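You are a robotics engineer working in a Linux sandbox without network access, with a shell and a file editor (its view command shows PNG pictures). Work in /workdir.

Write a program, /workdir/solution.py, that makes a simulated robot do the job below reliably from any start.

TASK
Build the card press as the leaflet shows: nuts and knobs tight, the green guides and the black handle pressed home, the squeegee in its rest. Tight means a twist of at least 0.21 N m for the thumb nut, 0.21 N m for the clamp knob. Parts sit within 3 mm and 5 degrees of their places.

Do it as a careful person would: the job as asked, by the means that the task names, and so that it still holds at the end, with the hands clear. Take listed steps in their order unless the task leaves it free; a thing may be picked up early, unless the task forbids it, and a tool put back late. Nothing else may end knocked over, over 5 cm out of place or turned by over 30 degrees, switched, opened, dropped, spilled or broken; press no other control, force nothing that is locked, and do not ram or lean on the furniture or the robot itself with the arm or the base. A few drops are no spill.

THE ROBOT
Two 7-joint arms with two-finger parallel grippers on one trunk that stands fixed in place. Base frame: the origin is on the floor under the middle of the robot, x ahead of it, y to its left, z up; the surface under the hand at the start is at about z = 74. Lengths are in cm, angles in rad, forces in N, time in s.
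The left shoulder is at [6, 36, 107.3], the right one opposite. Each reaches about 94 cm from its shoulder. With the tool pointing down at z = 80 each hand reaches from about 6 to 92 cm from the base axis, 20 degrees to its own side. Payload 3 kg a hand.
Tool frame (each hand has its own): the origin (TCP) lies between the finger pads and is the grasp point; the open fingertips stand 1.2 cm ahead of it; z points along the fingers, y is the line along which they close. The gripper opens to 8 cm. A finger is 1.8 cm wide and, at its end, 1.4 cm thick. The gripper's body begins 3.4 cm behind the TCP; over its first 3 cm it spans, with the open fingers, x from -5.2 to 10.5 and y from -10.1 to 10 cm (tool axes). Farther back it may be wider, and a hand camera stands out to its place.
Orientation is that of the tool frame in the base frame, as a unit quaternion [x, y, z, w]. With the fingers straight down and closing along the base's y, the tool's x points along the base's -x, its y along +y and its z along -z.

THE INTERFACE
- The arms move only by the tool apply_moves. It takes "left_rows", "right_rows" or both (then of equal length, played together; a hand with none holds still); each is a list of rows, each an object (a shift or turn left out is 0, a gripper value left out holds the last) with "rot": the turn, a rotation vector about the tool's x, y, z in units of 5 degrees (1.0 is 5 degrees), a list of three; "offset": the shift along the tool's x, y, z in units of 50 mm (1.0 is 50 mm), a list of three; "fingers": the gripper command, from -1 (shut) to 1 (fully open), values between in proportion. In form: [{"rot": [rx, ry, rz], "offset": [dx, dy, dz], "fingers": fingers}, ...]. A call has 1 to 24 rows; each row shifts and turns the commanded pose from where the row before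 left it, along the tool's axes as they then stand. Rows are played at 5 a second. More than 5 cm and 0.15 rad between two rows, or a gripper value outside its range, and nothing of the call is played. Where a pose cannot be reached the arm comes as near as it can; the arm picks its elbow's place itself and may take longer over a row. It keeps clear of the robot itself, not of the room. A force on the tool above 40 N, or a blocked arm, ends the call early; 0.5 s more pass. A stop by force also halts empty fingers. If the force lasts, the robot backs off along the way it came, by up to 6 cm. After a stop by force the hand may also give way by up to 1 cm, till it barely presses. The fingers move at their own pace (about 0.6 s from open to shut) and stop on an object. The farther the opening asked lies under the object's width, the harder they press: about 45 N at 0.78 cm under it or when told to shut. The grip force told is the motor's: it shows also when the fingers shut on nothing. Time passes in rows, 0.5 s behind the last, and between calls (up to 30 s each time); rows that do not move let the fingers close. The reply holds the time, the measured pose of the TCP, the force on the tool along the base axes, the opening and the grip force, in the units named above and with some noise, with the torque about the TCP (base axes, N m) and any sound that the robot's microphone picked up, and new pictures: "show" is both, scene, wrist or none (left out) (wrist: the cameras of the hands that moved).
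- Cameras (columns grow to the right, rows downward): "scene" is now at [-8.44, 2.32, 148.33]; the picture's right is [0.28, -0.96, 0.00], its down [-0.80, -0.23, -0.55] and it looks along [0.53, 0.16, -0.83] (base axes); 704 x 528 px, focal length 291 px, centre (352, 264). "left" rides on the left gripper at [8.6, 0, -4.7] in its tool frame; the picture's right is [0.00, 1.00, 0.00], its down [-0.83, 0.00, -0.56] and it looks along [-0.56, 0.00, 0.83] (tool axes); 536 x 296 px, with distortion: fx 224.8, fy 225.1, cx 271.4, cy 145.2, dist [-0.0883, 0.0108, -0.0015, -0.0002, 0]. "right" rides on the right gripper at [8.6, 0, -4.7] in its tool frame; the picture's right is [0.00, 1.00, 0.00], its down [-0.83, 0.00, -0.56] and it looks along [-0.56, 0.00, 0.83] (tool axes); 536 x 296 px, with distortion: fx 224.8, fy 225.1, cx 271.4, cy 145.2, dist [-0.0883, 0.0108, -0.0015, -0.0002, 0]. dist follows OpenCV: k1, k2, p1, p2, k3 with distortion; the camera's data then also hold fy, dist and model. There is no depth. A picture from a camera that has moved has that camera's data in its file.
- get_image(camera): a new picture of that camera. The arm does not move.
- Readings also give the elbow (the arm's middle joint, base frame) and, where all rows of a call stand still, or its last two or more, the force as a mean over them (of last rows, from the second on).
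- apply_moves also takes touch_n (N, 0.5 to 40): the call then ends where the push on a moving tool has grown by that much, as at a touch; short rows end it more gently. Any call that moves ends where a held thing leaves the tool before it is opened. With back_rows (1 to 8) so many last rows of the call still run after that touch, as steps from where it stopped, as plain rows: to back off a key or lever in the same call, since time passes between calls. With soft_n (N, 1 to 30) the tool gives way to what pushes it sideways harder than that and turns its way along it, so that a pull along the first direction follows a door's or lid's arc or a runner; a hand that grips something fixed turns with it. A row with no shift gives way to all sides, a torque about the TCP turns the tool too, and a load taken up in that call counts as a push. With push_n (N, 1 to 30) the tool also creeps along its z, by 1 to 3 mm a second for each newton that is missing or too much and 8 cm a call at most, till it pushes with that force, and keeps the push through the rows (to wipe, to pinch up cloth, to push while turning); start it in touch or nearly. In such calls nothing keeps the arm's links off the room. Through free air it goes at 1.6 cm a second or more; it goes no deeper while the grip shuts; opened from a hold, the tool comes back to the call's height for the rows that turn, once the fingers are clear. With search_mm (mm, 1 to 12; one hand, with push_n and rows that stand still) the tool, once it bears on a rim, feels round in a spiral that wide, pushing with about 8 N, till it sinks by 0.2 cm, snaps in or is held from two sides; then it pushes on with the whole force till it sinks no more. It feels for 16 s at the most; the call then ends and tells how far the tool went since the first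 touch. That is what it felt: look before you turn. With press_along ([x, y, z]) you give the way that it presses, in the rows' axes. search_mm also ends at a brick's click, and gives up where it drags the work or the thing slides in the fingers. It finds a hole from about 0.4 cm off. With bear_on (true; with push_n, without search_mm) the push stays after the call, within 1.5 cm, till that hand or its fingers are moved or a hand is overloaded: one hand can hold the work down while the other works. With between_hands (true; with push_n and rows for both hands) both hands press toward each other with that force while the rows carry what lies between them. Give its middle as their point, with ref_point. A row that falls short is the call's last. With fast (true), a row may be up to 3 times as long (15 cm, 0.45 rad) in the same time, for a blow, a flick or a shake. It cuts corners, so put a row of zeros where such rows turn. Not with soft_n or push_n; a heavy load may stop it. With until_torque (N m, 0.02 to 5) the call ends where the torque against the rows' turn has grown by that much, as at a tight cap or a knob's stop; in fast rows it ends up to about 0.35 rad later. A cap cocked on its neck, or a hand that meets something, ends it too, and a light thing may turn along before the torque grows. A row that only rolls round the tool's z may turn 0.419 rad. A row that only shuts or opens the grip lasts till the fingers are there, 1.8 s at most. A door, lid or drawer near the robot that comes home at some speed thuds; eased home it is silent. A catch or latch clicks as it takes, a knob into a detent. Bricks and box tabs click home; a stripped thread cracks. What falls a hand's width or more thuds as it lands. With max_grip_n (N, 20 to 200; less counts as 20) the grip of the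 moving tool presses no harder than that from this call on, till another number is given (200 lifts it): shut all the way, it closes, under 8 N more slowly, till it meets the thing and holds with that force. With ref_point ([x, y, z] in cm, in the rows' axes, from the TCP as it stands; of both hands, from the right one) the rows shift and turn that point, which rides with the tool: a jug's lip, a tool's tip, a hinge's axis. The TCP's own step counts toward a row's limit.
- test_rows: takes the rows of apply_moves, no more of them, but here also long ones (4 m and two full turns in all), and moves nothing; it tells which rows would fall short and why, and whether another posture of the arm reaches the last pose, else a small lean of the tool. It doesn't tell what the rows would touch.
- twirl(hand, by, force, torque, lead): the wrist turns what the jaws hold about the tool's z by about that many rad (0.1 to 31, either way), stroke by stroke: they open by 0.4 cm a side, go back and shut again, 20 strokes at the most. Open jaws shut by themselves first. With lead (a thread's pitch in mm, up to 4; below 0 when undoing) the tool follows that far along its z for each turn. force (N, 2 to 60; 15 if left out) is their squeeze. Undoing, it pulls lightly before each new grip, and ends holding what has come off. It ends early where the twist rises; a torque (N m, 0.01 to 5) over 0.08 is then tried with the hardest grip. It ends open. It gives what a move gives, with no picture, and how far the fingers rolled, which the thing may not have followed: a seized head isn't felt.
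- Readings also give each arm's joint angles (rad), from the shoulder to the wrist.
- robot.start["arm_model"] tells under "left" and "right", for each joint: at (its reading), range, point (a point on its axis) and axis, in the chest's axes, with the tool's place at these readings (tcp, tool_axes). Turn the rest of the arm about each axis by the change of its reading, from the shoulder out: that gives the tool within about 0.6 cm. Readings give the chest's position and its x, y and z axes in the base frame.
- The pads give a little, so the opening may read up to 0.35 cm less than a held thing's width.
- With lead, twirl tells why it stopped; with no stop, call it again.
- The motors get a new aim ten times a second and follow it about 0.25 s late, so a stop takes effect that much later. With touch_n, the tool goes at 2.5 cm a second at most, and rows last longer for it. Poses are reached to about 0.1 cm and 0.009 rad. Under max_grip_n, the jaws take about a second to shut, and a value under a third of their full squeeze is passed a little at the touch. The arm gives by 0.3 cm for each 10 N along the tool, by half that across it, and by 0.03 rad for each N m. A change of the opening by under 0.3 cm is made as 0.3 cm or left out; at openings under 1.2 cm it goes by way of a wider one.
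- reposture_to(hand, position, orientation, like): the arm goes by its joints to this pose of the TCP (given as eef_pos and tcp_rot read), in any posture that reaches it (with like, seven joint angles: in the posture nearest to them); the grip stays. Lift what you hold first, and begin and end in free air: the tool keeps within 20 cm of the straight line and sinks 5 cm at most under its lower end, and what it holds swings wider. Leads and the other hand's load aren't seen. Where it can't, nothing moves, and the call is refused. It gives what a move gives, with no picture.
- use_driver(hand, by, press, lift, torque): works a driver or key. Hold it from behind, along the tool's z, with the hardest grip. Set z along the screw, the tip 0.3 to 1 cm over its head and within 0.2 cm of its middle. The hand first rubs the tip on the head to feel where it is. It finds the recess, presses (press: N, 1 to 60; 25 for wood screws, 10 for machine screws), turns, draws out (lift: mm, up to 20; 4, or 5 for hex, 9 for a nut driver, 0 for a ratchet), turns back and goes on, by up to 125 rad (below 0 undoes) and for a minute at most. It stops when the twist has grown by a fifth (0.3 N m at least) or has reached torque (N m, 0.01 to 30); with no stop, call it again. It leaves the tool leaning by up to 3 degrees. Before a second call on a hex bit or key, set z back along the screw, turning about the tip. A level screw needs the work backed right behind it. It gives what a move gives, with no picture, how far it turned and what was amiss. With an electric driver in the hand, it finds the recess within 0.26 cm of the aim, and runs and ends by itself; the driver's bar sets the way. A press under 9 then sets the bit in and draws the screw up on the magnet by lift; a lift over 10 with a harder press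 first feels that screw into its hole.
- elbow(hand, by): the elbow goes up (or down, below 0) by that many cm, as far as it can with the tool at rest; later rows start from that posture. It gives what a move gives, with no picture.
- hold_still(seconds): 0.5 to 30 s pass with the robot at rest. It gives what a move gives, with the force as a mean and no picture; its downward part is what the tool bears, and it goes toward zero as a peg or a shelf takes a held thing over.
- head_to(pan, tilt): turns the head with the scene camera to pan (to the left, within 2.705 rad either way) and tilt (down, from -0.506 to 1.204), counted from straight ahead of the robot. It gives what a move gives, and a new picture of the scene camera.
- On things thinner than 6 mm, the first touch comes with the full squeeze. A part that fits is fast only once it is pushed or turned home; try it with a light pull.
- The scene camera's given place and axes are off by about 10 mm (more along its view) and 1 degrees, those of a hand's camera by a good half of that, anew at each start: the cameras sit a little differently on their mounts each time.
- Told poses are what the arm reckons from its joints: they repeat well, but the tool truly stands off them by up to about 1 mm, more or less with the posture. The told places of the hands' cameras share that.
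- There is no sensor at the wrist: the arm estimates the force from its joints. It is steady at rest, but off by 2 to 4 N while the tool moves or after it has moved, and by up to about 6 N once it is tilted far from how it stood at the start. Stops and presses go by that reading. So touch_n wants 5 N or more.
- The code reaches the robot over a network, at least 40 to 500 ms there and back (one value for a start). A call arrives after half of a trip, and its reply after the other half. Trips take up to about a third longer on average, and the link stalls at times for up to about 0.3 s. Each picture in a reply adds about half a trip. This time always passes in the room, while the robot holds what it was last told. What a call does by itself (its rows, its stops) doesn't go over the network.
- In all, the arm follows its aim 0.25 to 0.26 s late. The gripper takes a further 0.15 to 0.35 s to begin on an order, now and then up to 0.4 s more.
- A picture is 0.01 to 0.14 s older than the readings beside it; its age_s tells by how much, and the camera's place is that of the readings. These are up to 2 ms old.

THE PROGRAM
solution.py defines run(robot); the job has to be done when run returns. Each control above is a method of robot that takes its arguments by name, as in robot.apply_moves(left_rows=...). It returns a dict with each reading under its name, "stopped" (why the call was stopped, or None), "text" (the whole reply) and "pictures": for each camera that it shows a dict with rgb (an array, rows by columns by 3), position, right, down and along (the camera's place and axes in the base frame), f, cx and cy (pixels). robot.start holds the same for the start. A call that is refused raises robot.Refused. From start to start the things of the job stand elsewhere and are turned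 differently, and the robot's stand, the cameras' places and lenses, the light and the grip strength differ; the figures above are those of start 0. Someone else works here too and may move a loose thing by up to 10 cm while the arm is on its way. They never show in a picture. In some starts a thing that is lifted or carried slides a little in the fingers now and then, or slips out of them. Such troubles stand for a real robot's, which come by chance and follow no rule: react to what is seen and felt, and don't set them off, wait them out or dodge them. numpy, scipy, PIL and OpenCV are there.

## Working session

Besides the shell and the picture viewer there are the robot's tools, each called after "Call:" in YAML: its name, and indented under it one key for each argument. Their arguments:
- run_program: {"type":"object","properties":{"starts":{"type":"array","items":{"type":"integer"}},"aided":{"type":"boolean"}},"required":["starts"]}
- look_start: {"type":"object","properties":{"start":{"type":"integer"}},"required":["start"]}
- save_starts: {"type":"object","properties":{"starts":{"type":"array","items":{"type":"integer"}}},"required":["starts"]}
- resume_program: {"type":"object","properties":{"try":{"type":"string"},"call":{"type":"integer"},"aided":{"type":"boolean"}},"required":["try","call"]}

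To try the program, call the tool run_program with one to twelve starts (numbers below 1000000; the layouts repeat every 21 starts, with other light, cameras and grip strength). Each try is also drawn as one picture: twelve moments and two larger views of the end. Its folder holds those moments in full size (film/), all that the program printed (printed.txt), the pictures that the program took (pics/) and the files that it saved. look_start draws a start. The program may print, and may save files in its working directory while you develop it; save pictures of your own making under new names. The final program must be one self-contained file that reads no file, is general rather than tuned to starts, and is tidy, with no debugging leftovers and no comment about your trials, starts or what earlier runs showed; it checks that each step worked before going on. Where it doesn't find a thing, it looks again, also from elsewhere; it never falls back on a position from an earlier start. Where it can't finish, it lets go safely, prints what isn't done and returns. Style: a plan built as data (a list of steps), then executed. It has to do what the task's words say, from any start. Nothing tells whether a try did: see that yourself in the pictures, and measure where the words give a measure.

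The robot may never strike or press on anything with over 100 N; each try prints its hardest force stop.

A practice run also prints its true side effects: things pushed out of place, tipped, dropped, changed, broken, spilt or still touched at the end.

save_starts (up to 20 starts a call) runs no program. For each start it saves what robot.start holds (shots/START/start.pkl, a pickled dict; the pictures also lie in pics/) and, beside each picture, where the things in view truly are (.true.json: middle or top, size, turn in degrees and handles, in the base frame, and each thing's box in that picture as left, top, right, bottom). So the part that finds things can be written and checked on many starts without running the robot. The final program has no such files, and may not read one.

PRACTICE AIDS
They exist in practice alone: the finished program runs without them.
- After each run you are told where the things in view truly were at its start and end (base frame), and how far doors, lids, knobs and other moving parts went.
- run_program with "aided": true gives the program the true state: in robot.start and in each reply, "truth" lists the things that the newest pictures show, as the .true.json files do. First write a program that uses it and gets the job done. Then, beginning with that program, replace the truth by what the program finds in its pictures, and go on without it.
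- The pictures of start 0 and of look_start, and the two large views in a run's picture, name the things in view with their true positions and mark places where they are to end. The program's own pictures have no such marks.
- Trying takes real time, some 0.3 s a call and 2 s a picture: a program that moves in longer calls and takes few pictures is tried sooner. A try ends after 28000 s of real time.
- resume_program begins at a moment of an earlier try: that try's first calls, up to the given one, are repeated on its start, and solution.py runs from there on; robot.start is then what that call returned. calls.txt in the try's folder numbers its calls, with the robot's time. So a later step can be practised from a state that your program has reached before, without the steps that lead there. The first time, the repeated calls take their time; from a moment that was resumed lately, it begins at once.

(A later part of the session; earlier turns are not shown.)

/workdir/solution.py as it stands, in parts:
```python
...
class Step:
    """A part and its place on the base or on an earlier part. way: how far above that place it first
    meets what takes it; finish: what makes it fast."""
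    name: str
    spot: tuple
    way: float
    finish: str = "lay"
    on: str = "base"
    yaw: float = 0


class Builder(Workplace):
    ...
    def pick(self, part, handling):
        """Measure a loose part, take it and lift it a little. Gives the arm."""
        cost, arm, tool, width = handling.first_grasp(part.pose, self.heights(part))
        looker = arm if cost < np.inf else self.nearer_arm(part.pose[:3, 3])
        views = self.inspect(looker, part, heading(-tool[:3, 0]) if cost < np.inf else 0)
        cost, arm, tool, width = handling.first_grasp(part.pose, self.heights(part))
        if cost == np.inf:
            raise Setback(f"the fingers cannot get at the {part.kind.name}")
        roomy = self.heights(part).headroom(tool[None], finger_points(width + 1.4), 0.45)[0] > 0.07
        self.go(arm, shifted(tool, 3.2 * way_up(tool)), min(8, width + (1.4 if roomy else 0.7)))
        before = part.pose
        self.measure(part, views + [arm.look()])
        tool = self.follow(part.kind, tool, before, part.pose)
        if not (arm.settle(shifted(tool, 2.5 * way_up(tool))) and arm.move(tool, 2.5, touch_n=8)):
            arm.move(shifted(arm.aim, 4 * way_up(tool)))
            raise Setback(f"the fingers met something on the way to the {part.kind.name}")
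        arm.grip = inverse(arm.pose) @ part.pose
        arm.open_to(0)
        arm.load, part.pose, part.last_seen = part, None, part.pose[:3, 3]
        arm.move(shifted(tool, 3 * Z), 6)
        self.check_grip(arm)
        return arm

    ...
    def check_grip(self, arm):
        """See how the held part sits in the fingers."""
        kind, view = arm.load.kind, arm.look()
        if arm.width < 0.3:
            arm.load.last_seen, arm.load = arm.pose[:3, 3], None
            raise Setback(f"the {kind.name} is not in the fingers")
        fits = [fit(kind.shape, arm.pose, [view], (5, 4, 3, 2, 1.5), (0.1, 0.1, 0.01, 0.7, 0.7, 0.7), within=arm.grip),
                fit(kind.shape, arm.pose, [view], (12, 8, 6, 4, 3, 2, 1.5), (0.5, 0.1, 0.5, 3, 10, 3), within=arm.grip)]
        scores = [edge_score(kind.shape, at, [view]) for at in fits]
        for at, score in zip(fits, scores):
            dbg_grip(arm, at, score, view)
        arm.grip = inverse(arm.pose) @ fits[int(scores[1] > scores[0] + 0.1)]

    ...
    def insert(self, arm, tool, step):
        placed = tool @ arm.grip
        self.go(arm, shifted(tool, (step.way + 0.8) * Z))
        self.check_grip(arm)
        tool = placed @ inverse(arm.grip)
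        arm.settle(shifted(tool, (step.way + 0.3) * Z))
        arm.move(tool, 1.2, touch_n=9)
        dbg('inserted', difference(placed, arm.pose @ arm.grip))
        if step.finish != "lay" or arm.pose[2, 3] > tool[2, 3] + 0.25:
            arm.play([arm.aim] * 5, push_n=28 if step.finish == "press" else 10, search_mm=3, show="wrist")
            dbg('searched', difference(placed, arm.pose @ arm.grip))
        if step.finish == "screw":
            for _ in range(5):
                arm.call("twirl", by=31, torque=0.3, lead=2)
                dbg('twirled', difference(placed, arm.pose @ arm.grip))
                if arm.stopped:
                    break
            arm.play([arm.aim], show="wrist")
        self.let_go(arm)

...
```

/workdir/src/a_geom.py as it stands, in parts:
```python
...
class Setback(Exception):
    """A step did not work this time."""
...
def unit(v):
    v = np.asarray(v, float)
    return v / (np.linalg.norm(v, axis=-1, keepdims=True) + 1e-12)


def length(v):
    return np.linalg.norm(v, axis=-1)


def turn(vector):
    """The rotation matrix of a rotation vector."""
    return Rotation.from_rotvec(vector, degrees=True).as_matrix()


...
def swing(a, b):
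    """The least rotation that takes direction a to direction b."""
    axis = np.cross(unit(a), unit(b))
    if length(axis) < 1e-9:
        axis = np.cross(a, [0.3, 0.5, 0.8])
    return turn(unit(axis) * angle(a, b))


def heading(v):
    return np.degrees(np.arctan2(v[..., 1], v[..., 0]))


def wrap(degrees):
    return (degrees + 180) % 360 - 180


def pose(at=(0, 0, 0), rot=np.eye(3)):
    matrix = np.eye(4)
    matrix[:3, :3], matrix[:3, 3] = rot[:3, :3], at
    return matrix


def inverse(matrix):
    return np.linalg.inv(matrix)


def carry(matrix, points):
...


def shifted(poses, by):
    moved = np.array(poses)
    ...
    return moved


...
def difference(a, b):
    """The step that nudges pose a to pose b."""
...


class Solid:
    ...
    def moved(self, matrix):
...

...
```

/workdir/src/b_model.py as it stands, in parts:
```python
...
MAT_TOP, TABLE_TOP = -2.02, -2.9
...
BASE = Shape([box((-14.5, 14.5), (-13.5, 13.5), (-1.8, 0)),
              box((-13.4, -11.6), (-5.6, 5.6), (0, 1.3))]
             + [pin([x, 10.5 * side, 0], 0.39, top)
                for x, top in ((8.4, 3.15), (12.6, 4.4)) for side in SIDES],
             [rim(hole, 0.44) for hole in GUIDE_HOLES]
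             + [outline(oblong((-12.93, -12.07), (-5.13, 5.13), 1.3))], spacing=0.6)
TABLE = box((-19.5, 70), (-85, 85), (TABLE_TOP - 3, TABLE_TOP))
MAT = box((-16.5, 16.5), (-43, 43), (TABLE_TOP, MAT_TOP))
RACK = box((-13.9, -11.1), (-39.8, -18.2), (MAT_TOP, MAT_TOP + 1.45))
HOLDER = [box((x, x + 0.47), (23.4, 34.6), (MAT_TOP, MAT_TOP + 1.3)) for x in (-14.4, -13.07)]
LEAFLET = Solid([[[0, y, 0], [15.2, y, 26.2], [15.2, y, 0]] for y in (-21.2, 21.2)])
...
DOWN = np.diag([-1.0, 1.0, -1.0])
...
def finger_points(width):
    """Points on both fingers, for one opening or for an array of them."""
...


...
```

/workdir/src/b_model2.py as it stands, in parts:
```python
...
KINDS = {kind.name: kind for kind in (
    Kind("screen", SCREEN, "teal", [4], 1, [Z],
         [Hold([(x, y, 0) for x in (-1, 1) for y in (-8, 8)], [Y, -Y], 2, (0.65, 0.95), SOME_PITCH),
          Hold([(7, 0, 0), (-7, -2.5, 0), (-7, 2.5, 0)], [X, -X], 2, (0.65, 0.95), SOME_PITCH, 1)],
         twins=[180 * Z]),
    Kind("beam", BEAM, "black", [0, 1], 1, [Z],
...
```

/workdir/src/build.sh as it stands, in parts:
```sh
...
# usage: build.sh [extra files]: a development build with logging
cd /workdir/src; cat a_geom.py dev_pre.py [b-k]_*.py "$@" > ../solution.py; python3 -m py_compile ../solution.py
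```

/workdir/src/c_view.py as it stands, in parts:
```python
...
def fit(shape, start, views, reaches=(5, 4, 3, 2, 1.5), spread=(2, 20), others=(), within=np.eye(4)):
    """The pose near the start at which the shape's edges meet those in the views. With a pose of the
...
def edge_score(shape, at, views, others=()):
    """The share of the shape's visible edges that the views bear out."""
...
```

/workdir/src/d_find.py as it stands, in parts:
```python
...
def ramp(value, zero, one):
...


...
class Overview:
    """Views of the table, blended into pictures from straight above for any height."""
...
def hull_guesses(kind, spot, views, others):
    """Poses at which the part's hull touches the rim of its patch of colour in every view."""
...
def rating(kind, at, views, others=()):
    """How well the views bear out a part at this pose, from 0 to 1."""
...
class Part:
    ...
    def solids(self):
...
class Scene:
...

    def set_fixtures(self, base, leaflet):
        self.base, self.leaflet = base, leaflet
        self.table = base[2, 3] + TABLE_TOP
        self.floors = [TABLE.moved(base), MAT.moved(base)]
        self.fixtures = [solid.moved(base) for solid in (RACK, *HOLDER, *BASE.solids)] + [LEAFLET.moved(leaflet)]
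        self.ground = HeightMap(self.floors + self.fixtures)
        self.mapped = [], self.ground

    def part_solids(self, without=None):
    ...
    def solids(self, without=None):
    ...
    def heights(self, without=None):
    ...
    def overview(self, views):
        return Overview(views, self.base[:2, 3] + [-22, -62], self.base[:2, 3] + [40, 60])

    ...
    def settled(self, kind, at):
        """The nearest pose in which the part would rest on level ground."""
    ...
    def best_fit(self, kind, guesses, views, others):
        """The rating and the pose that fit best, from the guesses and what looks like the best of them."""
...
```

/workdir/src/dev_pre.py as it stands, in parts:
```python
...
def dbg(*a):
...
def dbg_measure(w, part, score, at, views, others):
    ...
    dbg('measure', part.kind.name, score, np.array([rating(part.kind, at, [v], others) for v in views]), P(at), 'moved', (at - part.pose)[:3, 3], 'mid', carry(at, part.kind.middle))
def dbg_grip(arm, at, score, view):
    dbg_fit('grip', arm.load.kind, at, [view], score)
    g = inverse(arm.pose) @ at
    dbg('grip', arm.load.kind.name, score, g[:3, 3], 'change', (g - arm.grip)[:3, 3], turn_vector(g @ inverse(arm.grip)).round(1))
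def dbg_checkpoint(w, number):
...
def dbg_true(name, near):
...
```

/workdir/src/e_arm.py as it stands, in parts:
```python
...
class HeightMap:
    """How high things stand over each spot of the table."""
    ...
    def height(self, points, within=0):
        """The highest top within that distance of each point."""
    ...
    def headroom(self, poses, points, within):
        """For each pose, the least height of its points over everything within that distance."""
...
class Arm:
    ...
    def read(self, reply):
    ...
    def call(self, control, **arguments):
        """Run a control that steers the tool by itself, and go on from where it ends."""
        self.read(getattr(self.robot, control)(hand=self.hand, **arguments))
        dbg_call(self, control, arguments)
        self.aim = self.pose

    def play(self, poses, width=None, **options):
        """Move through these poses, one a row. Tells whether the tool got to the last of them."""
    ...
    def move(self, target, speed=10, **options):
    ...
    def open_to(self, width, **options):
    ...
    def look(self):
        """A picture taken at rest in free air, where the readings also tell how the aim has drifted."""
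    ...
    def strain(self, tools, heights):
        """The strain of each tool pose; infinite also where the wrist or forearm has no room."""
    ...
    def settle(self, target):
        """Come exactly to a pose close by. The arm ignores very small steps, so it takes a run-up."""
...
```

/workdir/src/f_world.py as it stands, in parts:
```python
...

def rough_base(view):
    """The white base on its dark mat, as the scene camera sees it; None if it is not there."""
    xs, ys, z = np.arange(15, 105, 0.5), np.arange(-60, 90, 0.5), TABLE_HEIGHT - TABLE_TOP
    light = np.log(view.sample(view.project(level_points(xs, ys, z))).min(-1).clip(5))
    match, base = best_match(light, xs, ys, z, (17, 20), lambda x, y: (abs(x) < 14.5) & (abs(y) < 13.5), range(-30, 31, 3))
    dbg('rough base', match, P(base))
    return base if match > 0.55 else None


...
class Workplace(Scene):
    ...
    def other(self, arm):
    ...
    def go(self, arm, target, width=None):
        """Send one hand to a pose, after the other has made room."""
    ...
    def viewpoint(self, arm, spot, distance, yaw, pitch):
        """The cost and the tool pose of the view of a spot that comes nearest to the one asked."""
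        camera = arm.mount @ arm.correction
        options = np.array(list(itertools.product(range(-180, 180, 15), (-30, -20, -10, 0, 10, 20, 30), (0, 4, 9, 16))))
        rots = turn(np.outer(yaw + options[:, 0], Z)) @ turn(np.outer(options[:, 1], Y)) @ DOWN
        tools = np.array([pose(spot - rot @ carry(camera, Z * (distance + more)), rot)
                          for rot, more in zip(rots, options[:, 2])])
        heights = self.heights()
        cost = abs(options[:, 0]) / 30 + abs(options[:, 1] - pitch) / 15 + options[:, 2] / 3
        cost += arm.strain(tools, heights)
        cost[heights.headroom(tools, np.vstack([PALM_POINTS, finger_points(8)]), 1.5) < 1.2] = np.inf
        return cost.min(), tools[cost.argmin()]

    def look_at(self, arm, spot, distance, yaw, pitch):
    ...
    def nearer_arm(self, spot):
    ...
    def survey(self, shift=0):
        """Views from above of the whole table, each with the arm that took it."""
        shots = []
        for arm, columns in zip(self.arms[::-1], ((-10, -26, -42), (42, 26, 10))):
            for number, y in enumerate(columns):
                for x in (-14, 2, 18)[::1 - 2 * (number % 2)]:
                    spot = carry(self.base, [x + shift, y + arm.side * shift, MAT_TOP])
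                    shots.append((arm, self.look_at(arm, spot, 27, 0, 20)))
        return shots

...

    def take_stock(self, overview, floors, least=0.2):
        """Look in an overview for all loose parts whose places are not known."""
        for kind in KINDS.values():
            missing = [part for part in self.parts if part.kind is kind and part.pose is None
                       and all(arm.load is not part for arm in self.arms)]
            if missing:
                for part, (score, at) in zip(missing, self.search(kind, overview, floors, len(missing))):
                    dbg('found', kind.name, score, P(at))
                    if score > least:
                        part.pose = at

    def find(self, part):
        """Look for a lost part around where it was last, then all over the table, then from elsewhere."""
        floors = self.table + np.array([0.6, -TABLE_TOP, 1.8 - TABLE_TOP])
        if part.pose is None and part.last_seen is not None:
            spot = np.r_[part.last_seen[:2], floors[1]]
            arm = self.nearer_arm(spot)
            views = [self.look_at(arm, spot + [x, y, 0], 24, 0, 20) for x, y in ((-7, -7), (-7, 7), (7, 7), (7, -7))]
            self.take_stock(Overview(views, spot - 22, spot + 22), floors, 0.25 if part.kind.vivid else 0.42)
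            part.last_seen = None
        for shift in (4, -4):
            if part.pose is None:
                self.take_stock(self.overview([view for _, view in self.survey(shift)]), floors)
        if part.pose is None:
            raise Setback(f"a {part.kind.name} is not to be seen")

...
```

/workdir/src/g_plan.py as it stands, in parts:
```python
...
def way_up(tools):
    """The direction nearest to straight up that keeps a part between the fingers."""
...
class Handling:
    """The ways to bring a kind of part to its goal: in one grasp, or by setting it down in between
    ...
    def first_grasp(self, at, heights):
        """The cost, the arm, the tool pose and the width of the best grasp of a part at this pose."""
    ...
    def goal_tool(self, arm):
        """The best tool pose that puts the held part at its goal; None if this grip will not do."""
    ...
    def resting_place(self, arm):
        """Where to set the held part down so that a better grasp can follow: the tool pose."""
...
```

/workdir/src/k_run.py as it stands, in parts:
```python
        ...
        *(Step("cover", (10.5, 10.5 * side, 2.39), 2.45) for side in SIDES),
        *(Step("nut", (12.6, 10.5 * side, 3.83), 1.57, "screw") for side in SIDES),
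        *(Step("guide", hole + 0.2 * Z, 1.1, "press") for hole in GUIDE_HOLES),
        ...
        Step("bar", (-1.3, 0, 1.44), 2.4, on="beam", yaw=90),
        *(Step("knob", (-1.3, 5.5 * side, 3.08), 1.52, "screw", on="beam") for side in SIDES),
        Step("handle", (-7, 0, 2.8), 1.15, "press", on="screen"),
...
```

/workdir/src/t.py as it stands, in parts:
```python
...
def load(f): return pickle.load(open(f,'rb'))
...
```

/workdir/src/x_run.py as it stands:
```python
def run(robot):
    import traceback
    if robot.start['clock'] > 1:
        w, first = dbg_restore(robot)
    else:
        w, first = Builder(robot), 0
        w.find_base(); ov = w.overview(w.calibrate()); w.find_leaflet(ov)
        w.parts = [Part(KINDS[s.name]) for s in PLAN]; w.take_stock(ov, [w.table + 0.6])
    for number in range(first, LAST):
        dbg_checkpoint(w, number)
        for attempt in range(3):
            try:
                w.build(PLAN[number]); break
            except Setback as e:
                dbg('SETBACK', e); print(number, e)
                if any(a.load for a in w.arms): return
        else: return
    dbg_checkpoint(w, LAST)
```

```bash
cd /workdir/src && python3 - <<'E'
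s=open('d_find.py').read()
s=s.replace('''    def set_fixtures(self, base, leaflet):
        self.base, self.leaflet = base, leaflet
        self.table = base[2, 3] + TABLE_TOP
        self.floors = [TABLE.moved(base), MAT.moved(base)]
        self.fixtures = [solid.moved(base) for solid in (RACK, *HOLDER, *BASE.solids)] + [LEAFLET.moved(leaflet)]
        self.ground = HeightMap(self.floors + self.fixtures)
        self.mapped = [], self.ground
''','''    def set_fixtures(self, mat, leaflet):
        """The mat has the frame in which the base first stands."""
        self.mat, self.leaflet = mat, leaflet
        self.table = mat[2, 3] + TABLE_TOP
        self.floors = [TABLE.moved(mat), MAT.moved(mat)]
        self.set_base(mat)

    def set_base(self, base):
        """Move the base with all that is seated on it."""
        for part in self.parts:
            if part.seated:
                part.pose = base @ inverse(self.base) @ part.pose
        self.base = base
        self.fixtures = ([solid.moved(self.mat) for solid in (RACK, *HOLDER)]
                         + [solid.moved(base) for solid in BASE.solids] + [LEAFLET.moved(self.leaflet)])
        self.ground = HeightMap(self.floors + self.fixtures)
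        self.mapped = [], self.ground
''')
s=s.replace("Overview(views, self.base[:2, 3] + [-22, -62], self.base[:2, 3] + [40, 60])","Overview(views, self.mat[:2, 3] + [-22, -62], self.mat[:2, 3] + [40, 60])")
open('d_find.py','w').write(s)

s=open('e_arm.py').read()
s=s.replace('''        self.read(getattr(self.robot, control)(hand=self.hand, **arguments))
''','''        reply = getattr(self.robot, control)(hand=self.hand, **arguments)
        self.read(reply)
        dbg_keys(reply)
''')
open('e_arm.py','w').write(s)
s=open('dev_pre.py').read()
s+='''def dbg_keys(reply):
    if 'strokes' in reply['text']: dbg('keys', [k for k in reply if not k.startswith(('left', 'right', 'chest'))])
'''
open('dev_pre.py','w').write(s)

s=open('f_world.py').read()
s=s.replace("spot = carry(self.base, [x + shift, y + arm.side * shift, MAT_TOP])","spot = carry(self.mat, [x + shift, y + arm.side * shift, MAT_TOP])")
s=s.replace('''        cost += arm.strain(tools, heights)
''','''        sight = spot + unit((tools @ camera)[:, None, :3, 3] - spot) * np.arange(2, 9, 0.5)[:, None]
        cost += arm.strain(tools, heights) + 4 * ramp((heights.height(sight, 0.45) - sight[..., 2]).max(1), -1, 0.5)
''')
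i=s.index('    def find(self, part):')
s=s[:i]+'''    def look_over(self, spot):
        """Look at the table around a spot: forget what has gone from there, and find what is missing."""
        spot = np.r_[spot[:2], self.mat[2, 3]]
        arm = self.nearer_arm(spot)
        views = [self.look_at(arm, spot + [x, y, 0], 24, 0, 20) for x, y in ((-7, -7), (-7, 7), (7, 7), (7, -7))]
        for part in self.parts:
            if part.pose is not None and not part.seated and length(part.pose[:3, 3] - spot) < 18:
                if rating(part.kind, part.pose, views, self.solids(part)) < 0.3:
                    part.pose, part.last_seen = None, part.pose[:3, 3]
        self.take_stock(Overview(views, spot - 24, spot + 24), self.table + ANY_FLOOR, strict=True)

    def find(self, part):
        """Look for a lost part around where it was last, then all over the table, then from elsewhere."""
        if part.pose is None and part.last_seen is not None:
            self.look_over(part.last_seen)
            part.last_seen = None
        for shift in (4, -4):
            if part.pose is None:
                self.take_stock(self.overview([view for _, view in self.survey(shift)]), self.table + ANY_FLOOR)
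        if part.pose is None:
            raise Setback(f"a {part.kind.name} is not to be seen")

    def measure(self, part, views):
        """Fit a part anew to close views. If they do not show it there, its place is unknown again."""
        kind, others = part.kind, self.solids(part)
        guesses = [part.pose] + (hull_guesses(kind, part.pose[:3, 3], views, others) if kind.vivid else [])
        score, at = self.best_fit(kind, guesses, views, others)
        dbg_measure(self, part, score, at, views, others)
        part.pose, part.last_seen = at if score > 0.25 else None, part.pose[:3, 3]
        if part.pose is None:
            raise Setback(f"the {kind.name} is not where it was")

    def look_around(self, arm, part, yaw):
        """Close views of a part from both sides of this yaw of the tool."""
        spot = carry(part.pose, part.kind.middle)
        yaws = sorted((yaw - 50, yaw + 50), key=lambda turned: abs(wrap(turned - heading(-arm.aim[:3, 0]))))
        return [self.look_at(arm, spot, 11 + part.kind.shape.radius, turned, 0) for turned in yaws]

    def track_base(self, views):
        """Measure the base anew: a light push slides it on its mat."""
        start = pose(np.r_[self.base[:2, 3], self.mat[2, 3]], self.base)
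        others = self.part_solids()
        base = fit(BASE, start, views, (9, 6, 4, 3, 2, 1.5), (0.3, 0.3, 0.01, 1e-3, 1e-3, 0.3), others)
        dbg('track', edge_score(BASE, base, views, others), edge_score(BASE, start, views, others), difference(start, base))
        self.set_base(base)
'''
s=s.replace('''    def take_stock(self, overview, floors, least=0.2):
        """Look in an overview for all loose parts whose places are not known."""
''','''    def take_stock(self, overview, floors, strict=False):
        """Look in an overview for all loose parts whose places are not known."""
''').replace("if score > least:","if score > (0.42 if strict and not kind.vivid else 0.2):")
s=s.replace('''def rough_base(view):''','''ANY_FLOOR = np.array([0.6, -TABLE_TOP, 1.8 - TABLE_TOP])


def rough_base(view):''')
open('f_world.py','w').write(s)
E
cat > h_skill.py <<'E'


# ---------------------------------------------------------------- handling parts

TWIST = 0.38


@dataclass
class Step:
    """A part and its place on the base or on an earlier part. way: how far above that place it first
    meets what takes it; finish: what makes it fast; pitch: that of its thread, in mm."""
    name: str
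    spot: tuple
    way: float
    finish: str = "lay"
    on: str = "base"
    yaw: float = 0
    pitch: float = 0


def upright(at):
    return pose(at[:3, 3], swing(at[:3, 2], np.sign(at[2, 2]) * Z) @ at[:3, :3])


def nearest_alike(kind, at, other):
    """Of the poses in which a part looks as at this one, the nearest to the other."""
    if kind.fold > 12:
        return pose(at[:3, 3], swing(other[:3, 2], at[:3, 2]) @ other[:3, :3])
    return min(at @ kind.symmetries, key=lambda alike: length(difference(other, alike)[3:]))


class Builder(Workplace):

    def carrier(self, step):
        return next((part for part in self.parts if part.kind.name == step.on), None)

    def goal(self, step):
        carrier = self.carrier(step)
        return upright(carrier.pose if carrier else self.base) @ pose(step.spot, turn(Z * step.yaw))

    def pick(self, part, handling):
        """Measure a loose part, take it and lift it a little. Gives the arm."""
        kind = part.kind
        cost, arm, tool, width = handling.first_grasp(part.pose, self.heights(part))
        if cost == np.inf:
            arm, tool = self.nearer_arm(part.pose[:3, 3]), pose(rot=DOWN)
        views = self.look_around(arm, part, heading(-tool[:3, 0]))
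        self.measure(part, views)
        cost, arm, tool, width = handling.first_grasp(part.pose, self.heights(part))
        if cost == np.inf:
            raise Setback(f"the fingers cannot get at the {kind.name}")
        roomy = self.heights(part).headroom(tool[None], finger_points(width + 1.4), 0.45)[0] > 0.07
        self.go(arm, shifted(tool, 3.2 * way_up(tool)), min(8, width + (1.4 if roomy else 0.7)))
        before, view = part.pose, arm.look()
        self.measure(part, views + [view])
        part.pose = nearest_alike(kind, part.pose, before)
        change = difference(before, part.pose)
        dbg('follow', change)
        if length(change[:3]) > 0.4 or length(change[3:]) > 8 or rating(kind, part.pose, [view], self.solids(part)) < 0.18:
            raise Setback(f"the {kind.name} does not lie as it seemed to")
        tool = part.pose @ inverse(before) @ tool
        if not (arm.settle(shifted(tool, 2.5 * way_up(tool))) and arm.move(tool, 2.5, touch_n=8)):
            raise Setback(f"the fingers met something on the way to the {kind.name}")
        arm.grip = inverse(arm.pose) @ part.pose
        arm.open_to(0, max_grip_n=200)
        arm.load, part.pose = part, None
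        arm.move(shifted(tool, 3 * Z), 6)
        self.check_grip(arm)
        return arm

    def check_grip(self, arm):
        """See how the held part sits in the fingers. Gives the view."""
        kind, view = arm.load.kind, arm.look()
        if arm.width < 0.3:
            raise Setback(f"the {kind.name} is not in the fingers")
        fits = [fit(kind.shape, arm.pose, [view], (5, 4, 3, 2, 1.5), (0.1, 0.1, 0.01, 0.7, 0.7, 0.7), within=arm.grip)]
        fits += [fit(kind.shape, shifted(arm.pose, -slid * Z), [view], (9, 6, 4, 3, 2, 1.5), (0.5, 0.1, 0.5, 3, 10, 3),
                     within=arm.grip) for slid in (0, 0.5)]
        scores = [edge_score(kind.shape, at, [view]) for at in fits]
        best = np.argmax(np.add(scores, [0.15, 0, 0]))
        dbg_grip(arm, fits[best], scores[best], view, np.array(scores))
        arm.grip = inverse(arm.pose) @ fits[best]
        view.hand_solids += [solid.moved(fits[best]) for solid in kind.shape.solids]
        return view

    def let_go(self, arm):
        arm.load.pose, arm.load = arm.pose @ arm.grip, None
        arm.open_to(arm.width + 1)

    def set_down(self, arm, handling):
        part, tool = arm.load, handling.resting_place(arm)
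        lying = tool @ arm.grip
        self.go(arm, shifted(tool, 3 * Z))
        self.check_grip(arm)
        arm.move(shifted(lying @ inverse(arm.grip), 0.03 * Z), 2.5, touch_n=7)
        self.let_go(arm)
        part.pose = self.settled(part.kind, part.pose)
        arm.move(shifted(arm.aim, 3 * way_up(tool)), 6)

    def insert(self, arm, tool, step):
        """Bring the held part over its place, take aim again, and lower it as far as it goes."""
        carrier, within = self.carrier(step), inverse(self.goal(step)) @ tool @ arm.grip
        self.go(arm, shifted(tool, (step.way + 1.2) * Z))
        view = self.check_grip(arm)
        self.track_base([view])
        if carrier:
            before = carrier.pose
            carrier.pose = fit(carrier.kind.shape, carrier.pose, [view], (6, 4, 3, 2, 1.5),
                               (0.1, 0.1, 0.005, 1e-3, 1e-3, 0.2), self.solids(carrier))
            dbg('carrier', difference(before, carrier.pose), edge_score(carrier.kind.shape, carrier.pose, [view], self.solids(carrier)))
        placed = self.goal(step) @ within
        tool = placed @ inverse(arm.grip)
        arm.settle(shifted(tool, (step.way + 0.3) * Z))
        arm.move(tool, 1.2, touch_n=9)
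        dbg('inserted', difference(placed, arm.pose @ arm.grip))
        if arm.pose[2, 3] > tool[2, 3] + {"lay": 0.3, "screw": 1, "press": -1}[step.finish]:
            arm.play([arm.aim] * 5, push_n=20 if step.finish == "press" else 10, search_mm=3, show="wrist")
            dbg('searched', difference(placed, arm.pose @ arm.grip))
        return placed

    def lay(self, arm, step, placed):
        self.let_go(arm)

    def press(self, arm, step, placed):
        """Push the part home with the shut fingertips."""
        part = arm.load
        self.let_go(arm)
        top = pose(carry(placed, Z * (part.kind.shape.corners[:, 2].max() + 1.2)), upright(arm.aim))
        arm.move(shifted(top, (step.way + 0.4) * Z), 6, show="wrist")
        dbg('before press', dbg_true(step.name, placed[:3, 3]).get('centre'))
        arm.open_to(0)
        arm.move(shifted(top, -1.3 * Z), 1, touch_n=30)
        dbg('pressed', arm.pose[2, 3] - top[2, 3])
        part.pose = placed

    def screw(self, arm, step, placed):
        """Run a nut down its stud and pull it tight."""
        part = arm.load
        part.pose, arm.load = placed, None
        arm.call("twirl", by=12, torque=TWIST, lead=step.pitch)
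        for _ in range(5):
            if arm.stopped:
                break
            arm.move(upright(shifted(arm.aim, (placed[2, 3] + 0.85 - arm.aim[2, 3]) * Z)))
            arm.call("twirl", by=31, torque=TWIST, lead=0.1)

    def build(self, step):
        kind = KINDS[step.name]
        loose = [part for part in self.parts if part.kind is kind and not part.seated]
        for part in loose:
            self.find(part)
        handling = Handling(self, kind, self.goal(step), self.heights())
        part = min(loose, key=lambda part: handling.first_grasp(part.pose, self.heights(part))[0])
        for _ in range(4):
            arm = self.pick(part, handling)
            tool = handling.goal_tool(arm)
            if tool is not None:
                break
            self.set_down(arm, handling)
        else:
            raise Setback(f"the {kind.name} would not turn the right way up")
        placed = self.insert(arm, tool, step)
        getattr(self, step.finish)(arm, step, placed)
        arm.move(shifted(arm.aim, 3 * way_up(arm.aim)), 6)
        views = self.look_around(arm, part, heading(-arm.aim[:3, 0]))
        self.track_base(views)
        self.measure(part, views)
        miss = difference(self.goal(step), nearest_alike(kind, part.pose, self.goal(step)))
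        dbg('RESULT', step.name, miss, dbg_true(step.name, placed[:3, 3]).get('centre'))
        if length(miss[:3]) > 0.3 or length(miss[3:5]) > 4:
            raise Setback(f"the {kind.name} does not sit in its place")
        part.seated = True

    def recover(self):
        """After a setback: note what has left the fingers, and lift the hands clear."""
        for arm in self.arms:
            if arm.load:
                arm.look()
                if arm.width < 0.3:
                    arm.load.last_seen, arm.load = arm.pose[:3, 3], None
            if arm.aim[2, 3] < self.table + 12:
                arm.move(shifted(arm.aim, 4 * way_up(arm.aim)), 6)
E
python3 - <<'E'
s=open('/workdir/src/dev_pre.py').read()
s=s.replace("def dbg_grip(arm, at, score, view):","def dbg_grip(arm, at, score, view, scores):").replace("dbg('grip', arm.load.kind.name, score, g","dbg('grip', arm.load.kind.name, scores, g")
open('/workdir/src/dev_pre.py','w').write(s)
s=open('/workdir/src/k_run.py').read()
s=s.replace('1.57, "screw")','1.57, "screw", pitch=1.25)').replace('"screw", on="beam")','"screw", on="beam", pitch=1)')
open('/workdir/src/k_run.py','w').write(s)
s=open('/workdir/src/x_run.py').read()
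s=s.replace("print(number, e)\n","print(number, e); w.recover()\n")
open('/workdir/src/x_run.py','w').write(s)
E
echo "LAST = 17" > x_opt.py; ./build.sh x_run.py x_opt.py
```

```text
(no output)
```

Call:
run_program:
  starts: [0,4,7,9,10,11,13,17]
  aided: true

```text
start 0: the program ran to its end; ended at 1888 s after 631 calls; force stops 1, the hardest at 47 N; side effects: none; picture: runs/015_start0/film.png
truly, at the start (base frame, cm): bearing block middle [66.0, 12.5, 75.4], turned 0.0 degrees; bearing cover middle [51.4, -21.8, 75.0], turned 18.0 degrees; bearing block middle [51.5, -3.0, 75.9], turned -90.0 degrees; bearing cover middle [57.7, -19.7, 75.3], turned -13.0 degrees; hinge beam middle [41.5, 52.0, 77.1], turned -90.0 degrees; small screen middle [59.8, 60.8, 76.3], turned 119.0 degrees; clamp bar middle [61.0, -6.0, 75.3], turned -90.0 degrees; card squeegee middle [35.0, 52.0, 77.8], turned -90.0 degrees; thumb nut middle [50.8, 3.7, 75.6], turned 5.0 degrees; thumb nut middle [32.8, -0.1, 75.6], turned -38.0 degrees; clamp knob middle [37.5, -18.4, 75.8], turned 109.0 degrees; clamp knob middle [48.6, -8.7, 75.8], turned -62.0 degrees; screen guide middle [30.5, 23.3, 75.1], turned -154.0 degrees; screen guide middle [31.2, -22.6, 75.1], turned -159.0 degrees; screen guide middle [66.6, -5.5, 75.1], turned 129.0 degrees; screen guide middle [29.8, -14.5, 75.3], turned -176.0 degrees
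truly, at the end (base frame, cm): bearing block middle [58.3, 12.1, 77.9], turned 90.0 degrees; bearing cover middle [58.3, 12.2, 79.3], turned 90.0 degrees; hinge beam middle [55.8, 22.7, 79.1], turned -90.0 degrees; small screen middle [46.8, 22.5, 78.7], turned -89.0 degrees; clamp bar middle [55.6, 22.7, 79.3], turned -90.0 degrees; card squeegee middle [34.7, 22.7, 79.8], turned 90.0 degrees; thumb nut middle [60.3, 12.1, 80.5], turned 74.0 degrees; screen guide middle [38.0, 17.1, 77.4], turned -97.0 degrees; screen guide middle [38.0, 28.1, 77.4], turned -115.0 degrees; screen guide middle [42.2, 12.8, 77.4], turned 79.0 degrees; screen guide middle [42.2, 32.4, 77.4], turned -66.0 degrees; lifting handle middle [39.8, 22.5, 80.2], turned -173.0 degrees; press base middle [47.7, 22.6, 78.1], turned -90.0 degrees; press parts board middle [48.5, 23.0, 75.1], turned -90.0 degrees; press leaflet middle [80.4, 20.7, 87.3], turned -90.0 degrees
2 the fingers cannot get at the beam
10 the guide does not sit in its place
16 the squeegee does not sit in its place
16 the fingers cannot get at the squeegee
16 the fingers cannot get at the squeegee

start 4: the program ran to its end; ended at 902 s after 246 calls; force stops 0; side effects: press guide1 is still touched; picture: runs/015_start4/film.png
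truly, at the start (base frame, cm): bearing block middle [61.5, 3.0, 75.9], turned -90.0 degrees; bearing cover middle [70.9, -18.7, 75.3], turned 176.0 degrees; bearing block middle [63.5, -3.4, 75.9], turned 164.0 degrees; bearing cover middle [55.2, -25.5, 74.4], turned -72.0 degrees; hinge beam middle [52.1, 57.2, 77.1], turned 93.0 degrees; small screen middle [71.2, 56.7, 76.3], turned -171.0 degrees; clamp bar middle [76.8, -4.2, 75.2], turned 170.0 degrees; card squeegee middle [45.0, 52.0, 77.8], turned -90.0 degrees; thumb nut middle [53.0, 5.0, 75.6], turned -90.0 degrees; thumb nut middle [56.9, -1.0, 75.6], turned -92.0 degrees; clamp knob middle [54.6, -10.4, 75.8], turned 49.0 degrees; clamp knob middle [65.4, -19.2, 75.8], turned 158.0 degrees; screen guide middle [39.8, 24.7, 75.1], turned -138.0 degrees; screen guide middle [42.9, -2.2, 76.2], turned 1.0 degrees; screen guide middle [61.8, -10.9, 76.0], turned 115.0 degrees; screen guide middle [77.9, -18.5, 75.1], turned 10.0 degrees
truly, at the end (base frame, cm): bearing block middle [68.9, 12.5, 77.9], turned -90.0 degrees; bearing cover middle [69.0, 12.4, 79.3], turned -90.0 degrees; bearing block middle [68.9, 33.5, 77.9], turned -90.0 degrees; bearing cover middle [69.0, 33.5, 79.3], turned 90.0 degrees; hinge beam middle [66.4, 22.9, 79.1], turned -90.0 degrees; small screen middle [71.2, 56.7, 76.3], turned -171.0 degrees; clamp bar middle [76.9, -4.2, 75.2], turned 171.0 degrees; card squeegee middle [45.0, 52.0, 77.8], turned -90.0 degrees; thumb nut middle [71.0, 12.5, 80.5], turned 47.0 degrees; thumb nut middle [71.0, 33.5, 80.5], turned -52.0 degrees; clamp knob middle [54.6, -10.4, 75.8], turned 49.0 degrees; clamp knob middle [65.4, -19.2, 75.8], turned 158.0 degrees; screen guide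 middle [39.8, 24.7, 75.1], turned -138.0 degrees; screen guide middle [42.9, -2.0, 83.0], turned 15.0 degrees; screen guide middle [61.8, -10.9, 76.0], turned 114.0 degrees; lifting handle middle [40.9, -11.5, 75.3], turned -58.0 degrees
7 there is no room to set the guide down

start 7: the program ran to its end; ended at 1117 s after 327 calls; force stops 0; side effects: none; picture: runs/015_start7/film.png
truly, at the start (base frame, cm): bearing block middle [49.8, 6.1, 75.9], turned 80.0 degrees; bearing cover middle [41.9, -27.9, 74.4], turned 14.0 degrees; bearing block middle [69.1, -3.5, 75.0], turned 60.0 degrees; bearing cover middle [60.4, -20.4, 75.2], turned -53.0 degrees; hinge beam middle [41.5, 52.0, 77.1], turned -90.0 degrees; small screen middle [58.4, 56.4, 76.3], turned 163.0 degrees; clamp bar middle [61.0, -6.0, 75.3], turned -90.0 degrees; card squeegee middle [35.0, 52.0, 77.8], turned -90.0 degrees; thumb nut middle [60.7, 5.8, 75.6], turned -110.0 degrees; thumb nut middle [43.0, -0.5, 75.6], turned -90.0 degrees; clamp knob middle [51.6, -4.4, 75.8], turned -45.0 degrees; clamp knob middle [67.8, -17.3, 74.9], turned -139.0 degrees; screen guide middle [32.8, 3.3, 76.0], turned -79.0 degrees; screen guide middle [51.5, -23.7, 75.1], turned 155.0 degrees; screen guide middle [39.1, -4.7, 76.2], turned -54.0 degrees; screen guide middle [29.9, -5.2, 75.1], turned -93.0 degrees
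truly, at the end (base frame, cm): bearing block middle [58.8, 12.4, 77.9], turned 90.0 degrees; bearing cover middle [58.8, 12.3, 79.3], turned -90.0 degrees; bearing block middle [58.7, 33.3, 77.9], turned 90.0 degrees; bearing cover middle [58.8, 33.4, 79.3], turned -90.0 degrees; hinge beam middle [56.4, 22.9, 79.1], turned -90.0 degrees; small screen middle [58.4, 56.4, 76.3], turned 163.0 degrees; clamp bar middle [61.0, -6.0, 75.3], turned -90.0 degrees; card squeegee middle [35.0, 52.0, 77.8], turned -90.0 degrees; thumb nut middle [60.9, 12.3, 80.5], turned 160.0 degrees; thumb nut middle [60.9, 33.3, 80.5], turned 122.0 degrees; clamp knob middle [51.6, -4.4, 75.8], turned -45.0 degrees; clamp knob middle [67.8, -17.3, 74.9], turned -139.0 degrees; screen guide middle [32.4, 3.2, 76.0], turned -112.0 degrees; screen guide middle [51.5, -23.7, 75.1], turned 155.0 degrees; screen guide middle [42.8, 32.7, 77.4], turned 9.0 degrees; screen guide middle [29.9, -5.2, 75.1], turned -93.0 degrees
1 the block does not lie as it seemed to
1 the block is not where it was
2 the fingers cannot get at the beam
7 the guide does not sit in its place
7 the fingers cannot get at the guide
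7 the fingers cannot get at the guide

start 9: the program ran to its end; ended at 1122 s after 344 calls; force stops 0; side effects: none; picture: runs/015_start9/film.png
truly, at the start (base frame, cm): bearing block middle [46.8, 5.6, 75.9], turned -60.0 degrees; bearing cover middle [63.5, -15.5, 74.4], turned 142.0 degrees; bearing block middle [52.3, -26.0, 75.0], turned -21.0 degrees; bearing cover middle [65.6, -4.9, 74.4], turned 164.0 degrees; hinge beam middle [36.5, 52.0, 77.1], turned -90.0 degrees; small screen middle [56.1, 58.0, 76.3], turned -21.0 degrees; clamp bar middle [56.0, -6.0, 75.3], turned -90.0 degrees; card squeegee middle [30.0, 52.0, 77.8], turned -90.0 degrees; thumb nut middle [38.0, 5.0, 75.6], turned -90.0 degrees; thumb nut middle [36.3, -0.2, 75.6], turned -53.0 degrees; clamp knob middle [39.0, -11.8, 75.8], turned -61.0 degrees; clamp knob middle [47.9, -16.5, 75.8], turned -30.0 degrees; screen guide middle [62.1, 5.1, 75.3], turned 4.0 degrees; screen guide middle [25.5, -14.6, 75.3], turned -124.0 degrees; screen guide middle [31.7, -25.3, 75.1], turned -109.0 degrees; screen guide middle [25.3, -0.6, 75.1], turned 92.0 degrees
truly, at the end (base frame, cm): bearing block middle [53.8, 12.4, 77.9], turned 90.0 degrees; bearing cover middle [53.9, 33.3, 79.3], turned 90.0 degrees; bearing block middle [53.9, 33.4, 77.9], turned 90.0 degrees; bearing cover middle [53.8, 12.4, 79.3], turned 90.0 degrees; hinge beam middle [51.4, 22.8, 79.1], turned -90.0 degrees; small screen middle [56.1, 58.0, 76.3], turned -21.0 degrees; clamp bar middle [56.0, -6.0, 75.3], turned -90.0 degrees; card squeegee middle [30.0, 52.0, 77.8], turned -90.0 degrees; thumb nut middle [55.9, 12.4, 80.5], turned -142.0 degrees; thumb nut middle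 [56.0, 33.4, 80.5], turned 0.0 degrees; clamp knob middle [39.0, -11.8, 75.8], turned -61.0 degrees; clamp knob middle [47.9, -16.5, 75.8], turned -30.0 degrees; screen guide middle [37.9, 32.7, 77.4], turned -3.0 degrees; screen guide middle [33.7, 28.5, 77.4], turned 44.0 degrees; screen guide middle [31.7, -25.3, 75.1], turned -109.0 degrees; screen guide middle [25.3, -0.6, 75.1], turned 92.0 degrees
8 the guide does not sit in its place
8 the fingers cannot get at the guide
8 the fingers cannot get at the guide

start 10: the program ran to its end; ended at 1313 s after 430 calls; force stops 0; side effects: none; picture: runs/015_start10/film.png
truly, at the start (base frame, cm): bearing block middle [45.3, 3.9, 75.9], turned -6.0 degrees; bearing cover middle [51.0, -10.3, 75.3], turned 176.0 degrees; bearing block middle [69.8, -8.7, 75.0], turned 139.0 degrees; bearing cover middle [50.0, -18.5, 75.3], turned -146.0 degrees; hinge beam middle [36.5, 52.0, 77.1], turned -90.0 degrees; small screen middle [53.5, 55.9, 76.3], turned -162.0 degrees; clamp bar middle [56.0, -6.0, 75.3], turned -90.0 degrees; card squeegee middle [30.0, 52.0, 77.8], turned -90.0 degrees; thumb nut middle [26.2, 2.2, 75.2], turned 157.0 degrees; thumb nut middle [38.0, -0.5, 75.6], turned -90.0 degrees; clamp knob middle [39.0, -27.5, 74.9], turned -83.0 degrees; clamp knob middle [27.6, -3.0, 75.8], turned -89.0 degrees; screen guide middle [50.8, 2.3, 76.0], turned -78.0 degrees; screen guide middle [62.6, -14.1, 75.3], turned 2.0 degrees; screen guide middle [24.7, -8.8, 75.1], turned 142.0 degrees; screen guide middle [48.4, -4.6, 76.0], turned -94.0 degrees
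truly, at the end (base frame, cm): bearing block middle [54.0, 12.5, 77.9], turned -90.0 degrees; bearing cover middle [54.0, 33.4, 79.3], turned 90.0 degrees; bearing block middle [54.0, 33.6, 77.9], turned -90.0 degrees; hinge beam middle [51.6, 23.0, 79.1], turned -90.0 degrees; small screen middle [53.5, 55.9, 76.3], turned -162.0 degrees; clamp bar middle [56.0, -6.0, 75.3], turned -90.0 degrees; card squeegee middle [30.0, 52.0, 77.8], turned -90.0 degrees; clamp knob middle [39.0, -27.5, 74.9], turned -83.0 degrees; clamp knob middle [27.6, -3.0, 75.8], turned -89.0 degrees; screen guide middle [33.8, 17.5, 77.4], turned 147.0 degrees; screen guide middle [37.9, 32.8, 77.4], turned 152.0 degrees; screen guide middle [38.0, 13.2, 77.4], turned -107.0 degrees; screen guide middle [33.8, 28.5, 77.4], turned -175.0 degrees; lifting handle middle [44.2, -25.3, 75.3], turned 77.0 degrees; press base middle [43.5, 23.0, 78.1], turned -90.0 degrees; press parts board middle [43.5, 23.0, 75.1], turned -90.0 degrees
10 the guide does not sit in its place
10 the fingers cannot get at the guide
10 the fingers cannot get at the guide

start 11: the program ran to its end; ended at 1043 s after 385 calls; force stops 0; side effects: press guide3 is still touched; picture: runs/015_start11/film.png
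truly, at the start (base frame, cm): bearing block middle [54.2, 6.4, 75.9], turned 87.0 degrees; bearing cover middle [53.9, -7.5, 75.3], turned -176.0 degrees; bearing block middle [42.5, -8.0, 75.9], turned -115.0 degrees; bearing cover middle [78.5, -4.9, 74.4], turned -19.0 degrees; hinge beam middle [41.5, 52.0, 77.1], turned -90.0 degrees; small screen middle [63.4, 57.6, 76.3], turned -87.0 degrees; clamp bar middle [61.0, -6.0, 75.3], turned -90.0 degrees; card squeegee middle [35.0, 52.0, 77.8], turned -90.0 degrees; thumb nut middle [53.7, 1.5, 75.6], turned 93.0 degrees; thumb nut middle [66.0, -1.4, 74.9], turned 86.0 degrees; clamp knob middle [61.2, -24.0, 74.9], turned -4.0 degrees; clamp knob middle [30.0, -18.2, 74.9], turned -102.0 degrees; screen guide middle [33.2, 3.4, 76.0], turned -56.0 degrees; screen guide middle [43.9, -14.7, 76.0], turned -22.0 degrees; screen guide middle [52.0, -23.1, 75.1], turned 143.0 degrees; screen guide middle [37.7, -21.7, 75.1], turned -19.0 degrees
truly, at the end (base frame, cm): bearing block middle [58.9, 33.5, 77.9], turned 90.0 degrees; bearing cover middle [58.9, 12.5, 79.3], turned 90.0 degrees; bearing block middle [58.9, 12.4, 77.9], turned 90.0 degrees; bearing cover middle [58.8, 33.4, 79.3], turned 90.0 degrees; hinge beam middle [56.5, 23.0, 79.1], turned -90.0 degrees; small screen middle [63.4, 57.6, 76.3], turned -87.0 degrees; clamp bar middle [61.0, -6.0, 75.3], turned -90.0 degrees; card squeegee middle [35.0, 52.0, 77.8], turned -90.0 degrees; thumb nut middle [60.9, 12.4, 80.5], turned 37.0 degrees; thumb nut middle [61.0, 33.4, 80.5], turned 144.0 degrees; clamp knob middle [61.2, -24.0, 74.9], turned -4.0 degrees; clamp knob middle [30.0, -18.2, 74.9], turned -102.0 degrees; screen guide middle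 [32.9, 3.2, 76.0], turned -89.0 degrees; screen guide middle [42.9, 32.8, 77.4], turned -147.0 degrees; screen guide middle [38.6, 28.5, 77.4], turned 149.0 degrees; screen guide middle [46.6, -1.3, 83.0], turned -41.0 degrees
2 the fingers cannot get at the beam
9 there is no room to set the guide down

start 13: the program ran to its end; ended at 1177 s after 385 calls; force stops 0; side effects: press guide1 is still touched; picture: runs/015_start13/film.png
truly, at the start (base frame, cm): bearing block middle [52.0, 5.6, 75.9], turned -64.0 degrees; bearing cover middle [55.8, -12.8, 75.3], turned 13.0 degrees; bearing block middle [67.1, -1.0, 75.4], turned -14.0 degrees; bearing cover middle [44.8, -21.2, 74.4], turned 3.0 degrees; hinge beam middle [41.5, 57.0, 77.1], turned -90.0 degrees; small screen middle [59.5, 60.9, 76.3], turned 160.0 degrees; clamp bar middle [61.0, -1.0, 75.3], turned -90.0 degrees; card squeegee middle [30.1, 48.6, 76.7], turned 95.0 degrees; thumb nut middle [43.0, 10.0, 75.6], turned -90.0 degrees; thumb nut middle [30.5, 11.0, 74.7], turned -46.0 degrees; clamp knob middle [29.9, -4.8, 74.9], turned -66.0 degrees; clamp knob middle [32.5, -19.9, 74.9], turned -101.0 degrees; screen guide middle [42.7, 5.1, 76.0], turned -34.0 degrees; screen guide middle [50.6, -9.8, 76.0], turned -167.0 degrees; screen guide middle [51.1, -5.3, 76.0], turned -102.0 degrees; screen guide middle [30.8, -11.8, 75.1], turned -80.0 degrees
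truly, at the end (base frame, cm): bearing block middle [58.8, 17.3, 77.9], turned 90.0 degrees; bearing cover middle [58.9, 38.4, 79.3], turned -91.0 degrees; bearing block middle [58.9, 38.4, 77.9], turned 90.0 degrees; bearing cover middle [58.9, 17.4, 79.3], turned 90.0 degrees; hinge beam middle [56.4, 27.8, 79.1], turned -90.0 degrees; small screen middle [59.5, 60.9, 76.3], turned 160.0 degrees; clamp bar middle [61.0, -1.0, 75.3], turned -90.0 degrees; card squeegee middle [30.1, 48.6, 76.7], turned 95.0 degrees; thumb nut middle [61.0, 17.4, 80.5], turned 0.0 degrees; clamp knob middle [29.9, -4.8, 74.9], turned -66.0 degrees; clamp knob middle [32.5, -19.9, 74.9], turned -101.0 degrees; screen guide middle [42.9, 37.8, 77.4], turned -115.0 degrees; screen guide middle [50.5, -9.7, 83.0], turned -168.0 degrees; screen guide middle [38.7, 33.5, 77.4], turned 175.0 degrees; screen guide middle [30.8, -11.8, 75.1], turned -80.0 degrees; lifting handle middle [38.3, -20.7, 75.3], turned -57.0 degrees
0 the block does not lie as it seemed to
0 the block is not where it was
3 the left hand did not get there: stopped in row 5 (left hand): the held thing left the tool; the commanded pose is now the measured one
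9 there is no room to set the guide down

start 17: the program ran to its end; ended at 287 s after 139 calls; force stops 0; side effects: none; picture: runs/015_start17/film.png
truly, at the start (base frame, cm): bearing block middle [71.8, 10.3, 75.4], turned -8.0 degrees; bearing cover middle [50.6, -26.9, 74.9], turned -107.0 degrees; bearing block middle [56.5, -8.0, 75.9], turned -90.0 degrees; bearing cover middle [56.6, -16.2, 75.3], turned -19.0 degrees; hinge beam middle [46.1, 48.7, 77.1], turned -92.0 degrees; small screen middle [62.0, 50.4, 76.3], turned -170.0 degrees; clamp bar middle [69.3, -20.4, 75.3], turned -72.0 degrees; card squeegee middle [40.0, 47.0, 77.8], turned -90.0 degrees; thumb nut middle [37.9, -3.8, 75.6], turned -76.0 degrees; thumb nut middle [45.5, -5.1, 75.6], turned -99.0 degrees; clamp knob middle [34.9, -10.7, 74.9], turned 152.0 degrees; clamp knob middle [39.2, -25.9, 75.2], turned 120.0 degrees; screen guide middle [68.1, -4.1, 76.0], turned -5.0 degrees; screen guide middle [49.5, -12.0, 76.0], turned -76.0 degrees; screen guide middle [59.5, -26.7, 75.1], turned -12.0 degrees; screen guide middle [37.6, -21.2, 76.0], turned -87.0 degrees
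truly, at the end (base frame, cm): bearing block middle [64.1, 28.5, 77.9], turned -90.0 degrees; bearing cover middle [50.5, -27.0, 74.9], turned -107.0 degrees; bearing block middle [64.1, 7.5, 77.9], turned 90.0 degrees; bearing cover middle [56.6, -16.2, 75.3], turned -19.0 degrees; hinge beam middle [46.1, 48.7, 77.1], turned -92.0 degrees; small screen middle [62.0, 50.4, 76.3], turned -170.0 degrees; clamp bar middle [69.3, -20.4, 75.3], turned -72.0 degrees; card squeegee middle [40.0, 47.0, 77.8], turned -90.0 degrees; thumb nut middle [37.9, -3.8, 75.6], turned -76.0 degrees; thumb nut middle [45.5, -5.1, 75.6], turned -99.0 degrees; clamp knob middle [34.9, -10.7, 74.9], turned 152.0 degrees; clamp knob middle [39.2, -25.9, 75.2], turned 120.0 degrees; screen guide middle [68.1, -4.1, 76.0], turned -5.0 degrees; screen guide middle [49.5, -12.0, 76.0], turned -76.0 degrees; screen guide middle [59.5, -26.7, 75.1], turned -12.0 degrees; screen guide middle [37.6, -21.2, 76.0], turned -87.0 degrees
0 the block is not where it was
2 the fingers cannot get at the beam
2 the fingers cannot get at the beam
2 the fingers cannot get at the beam
```

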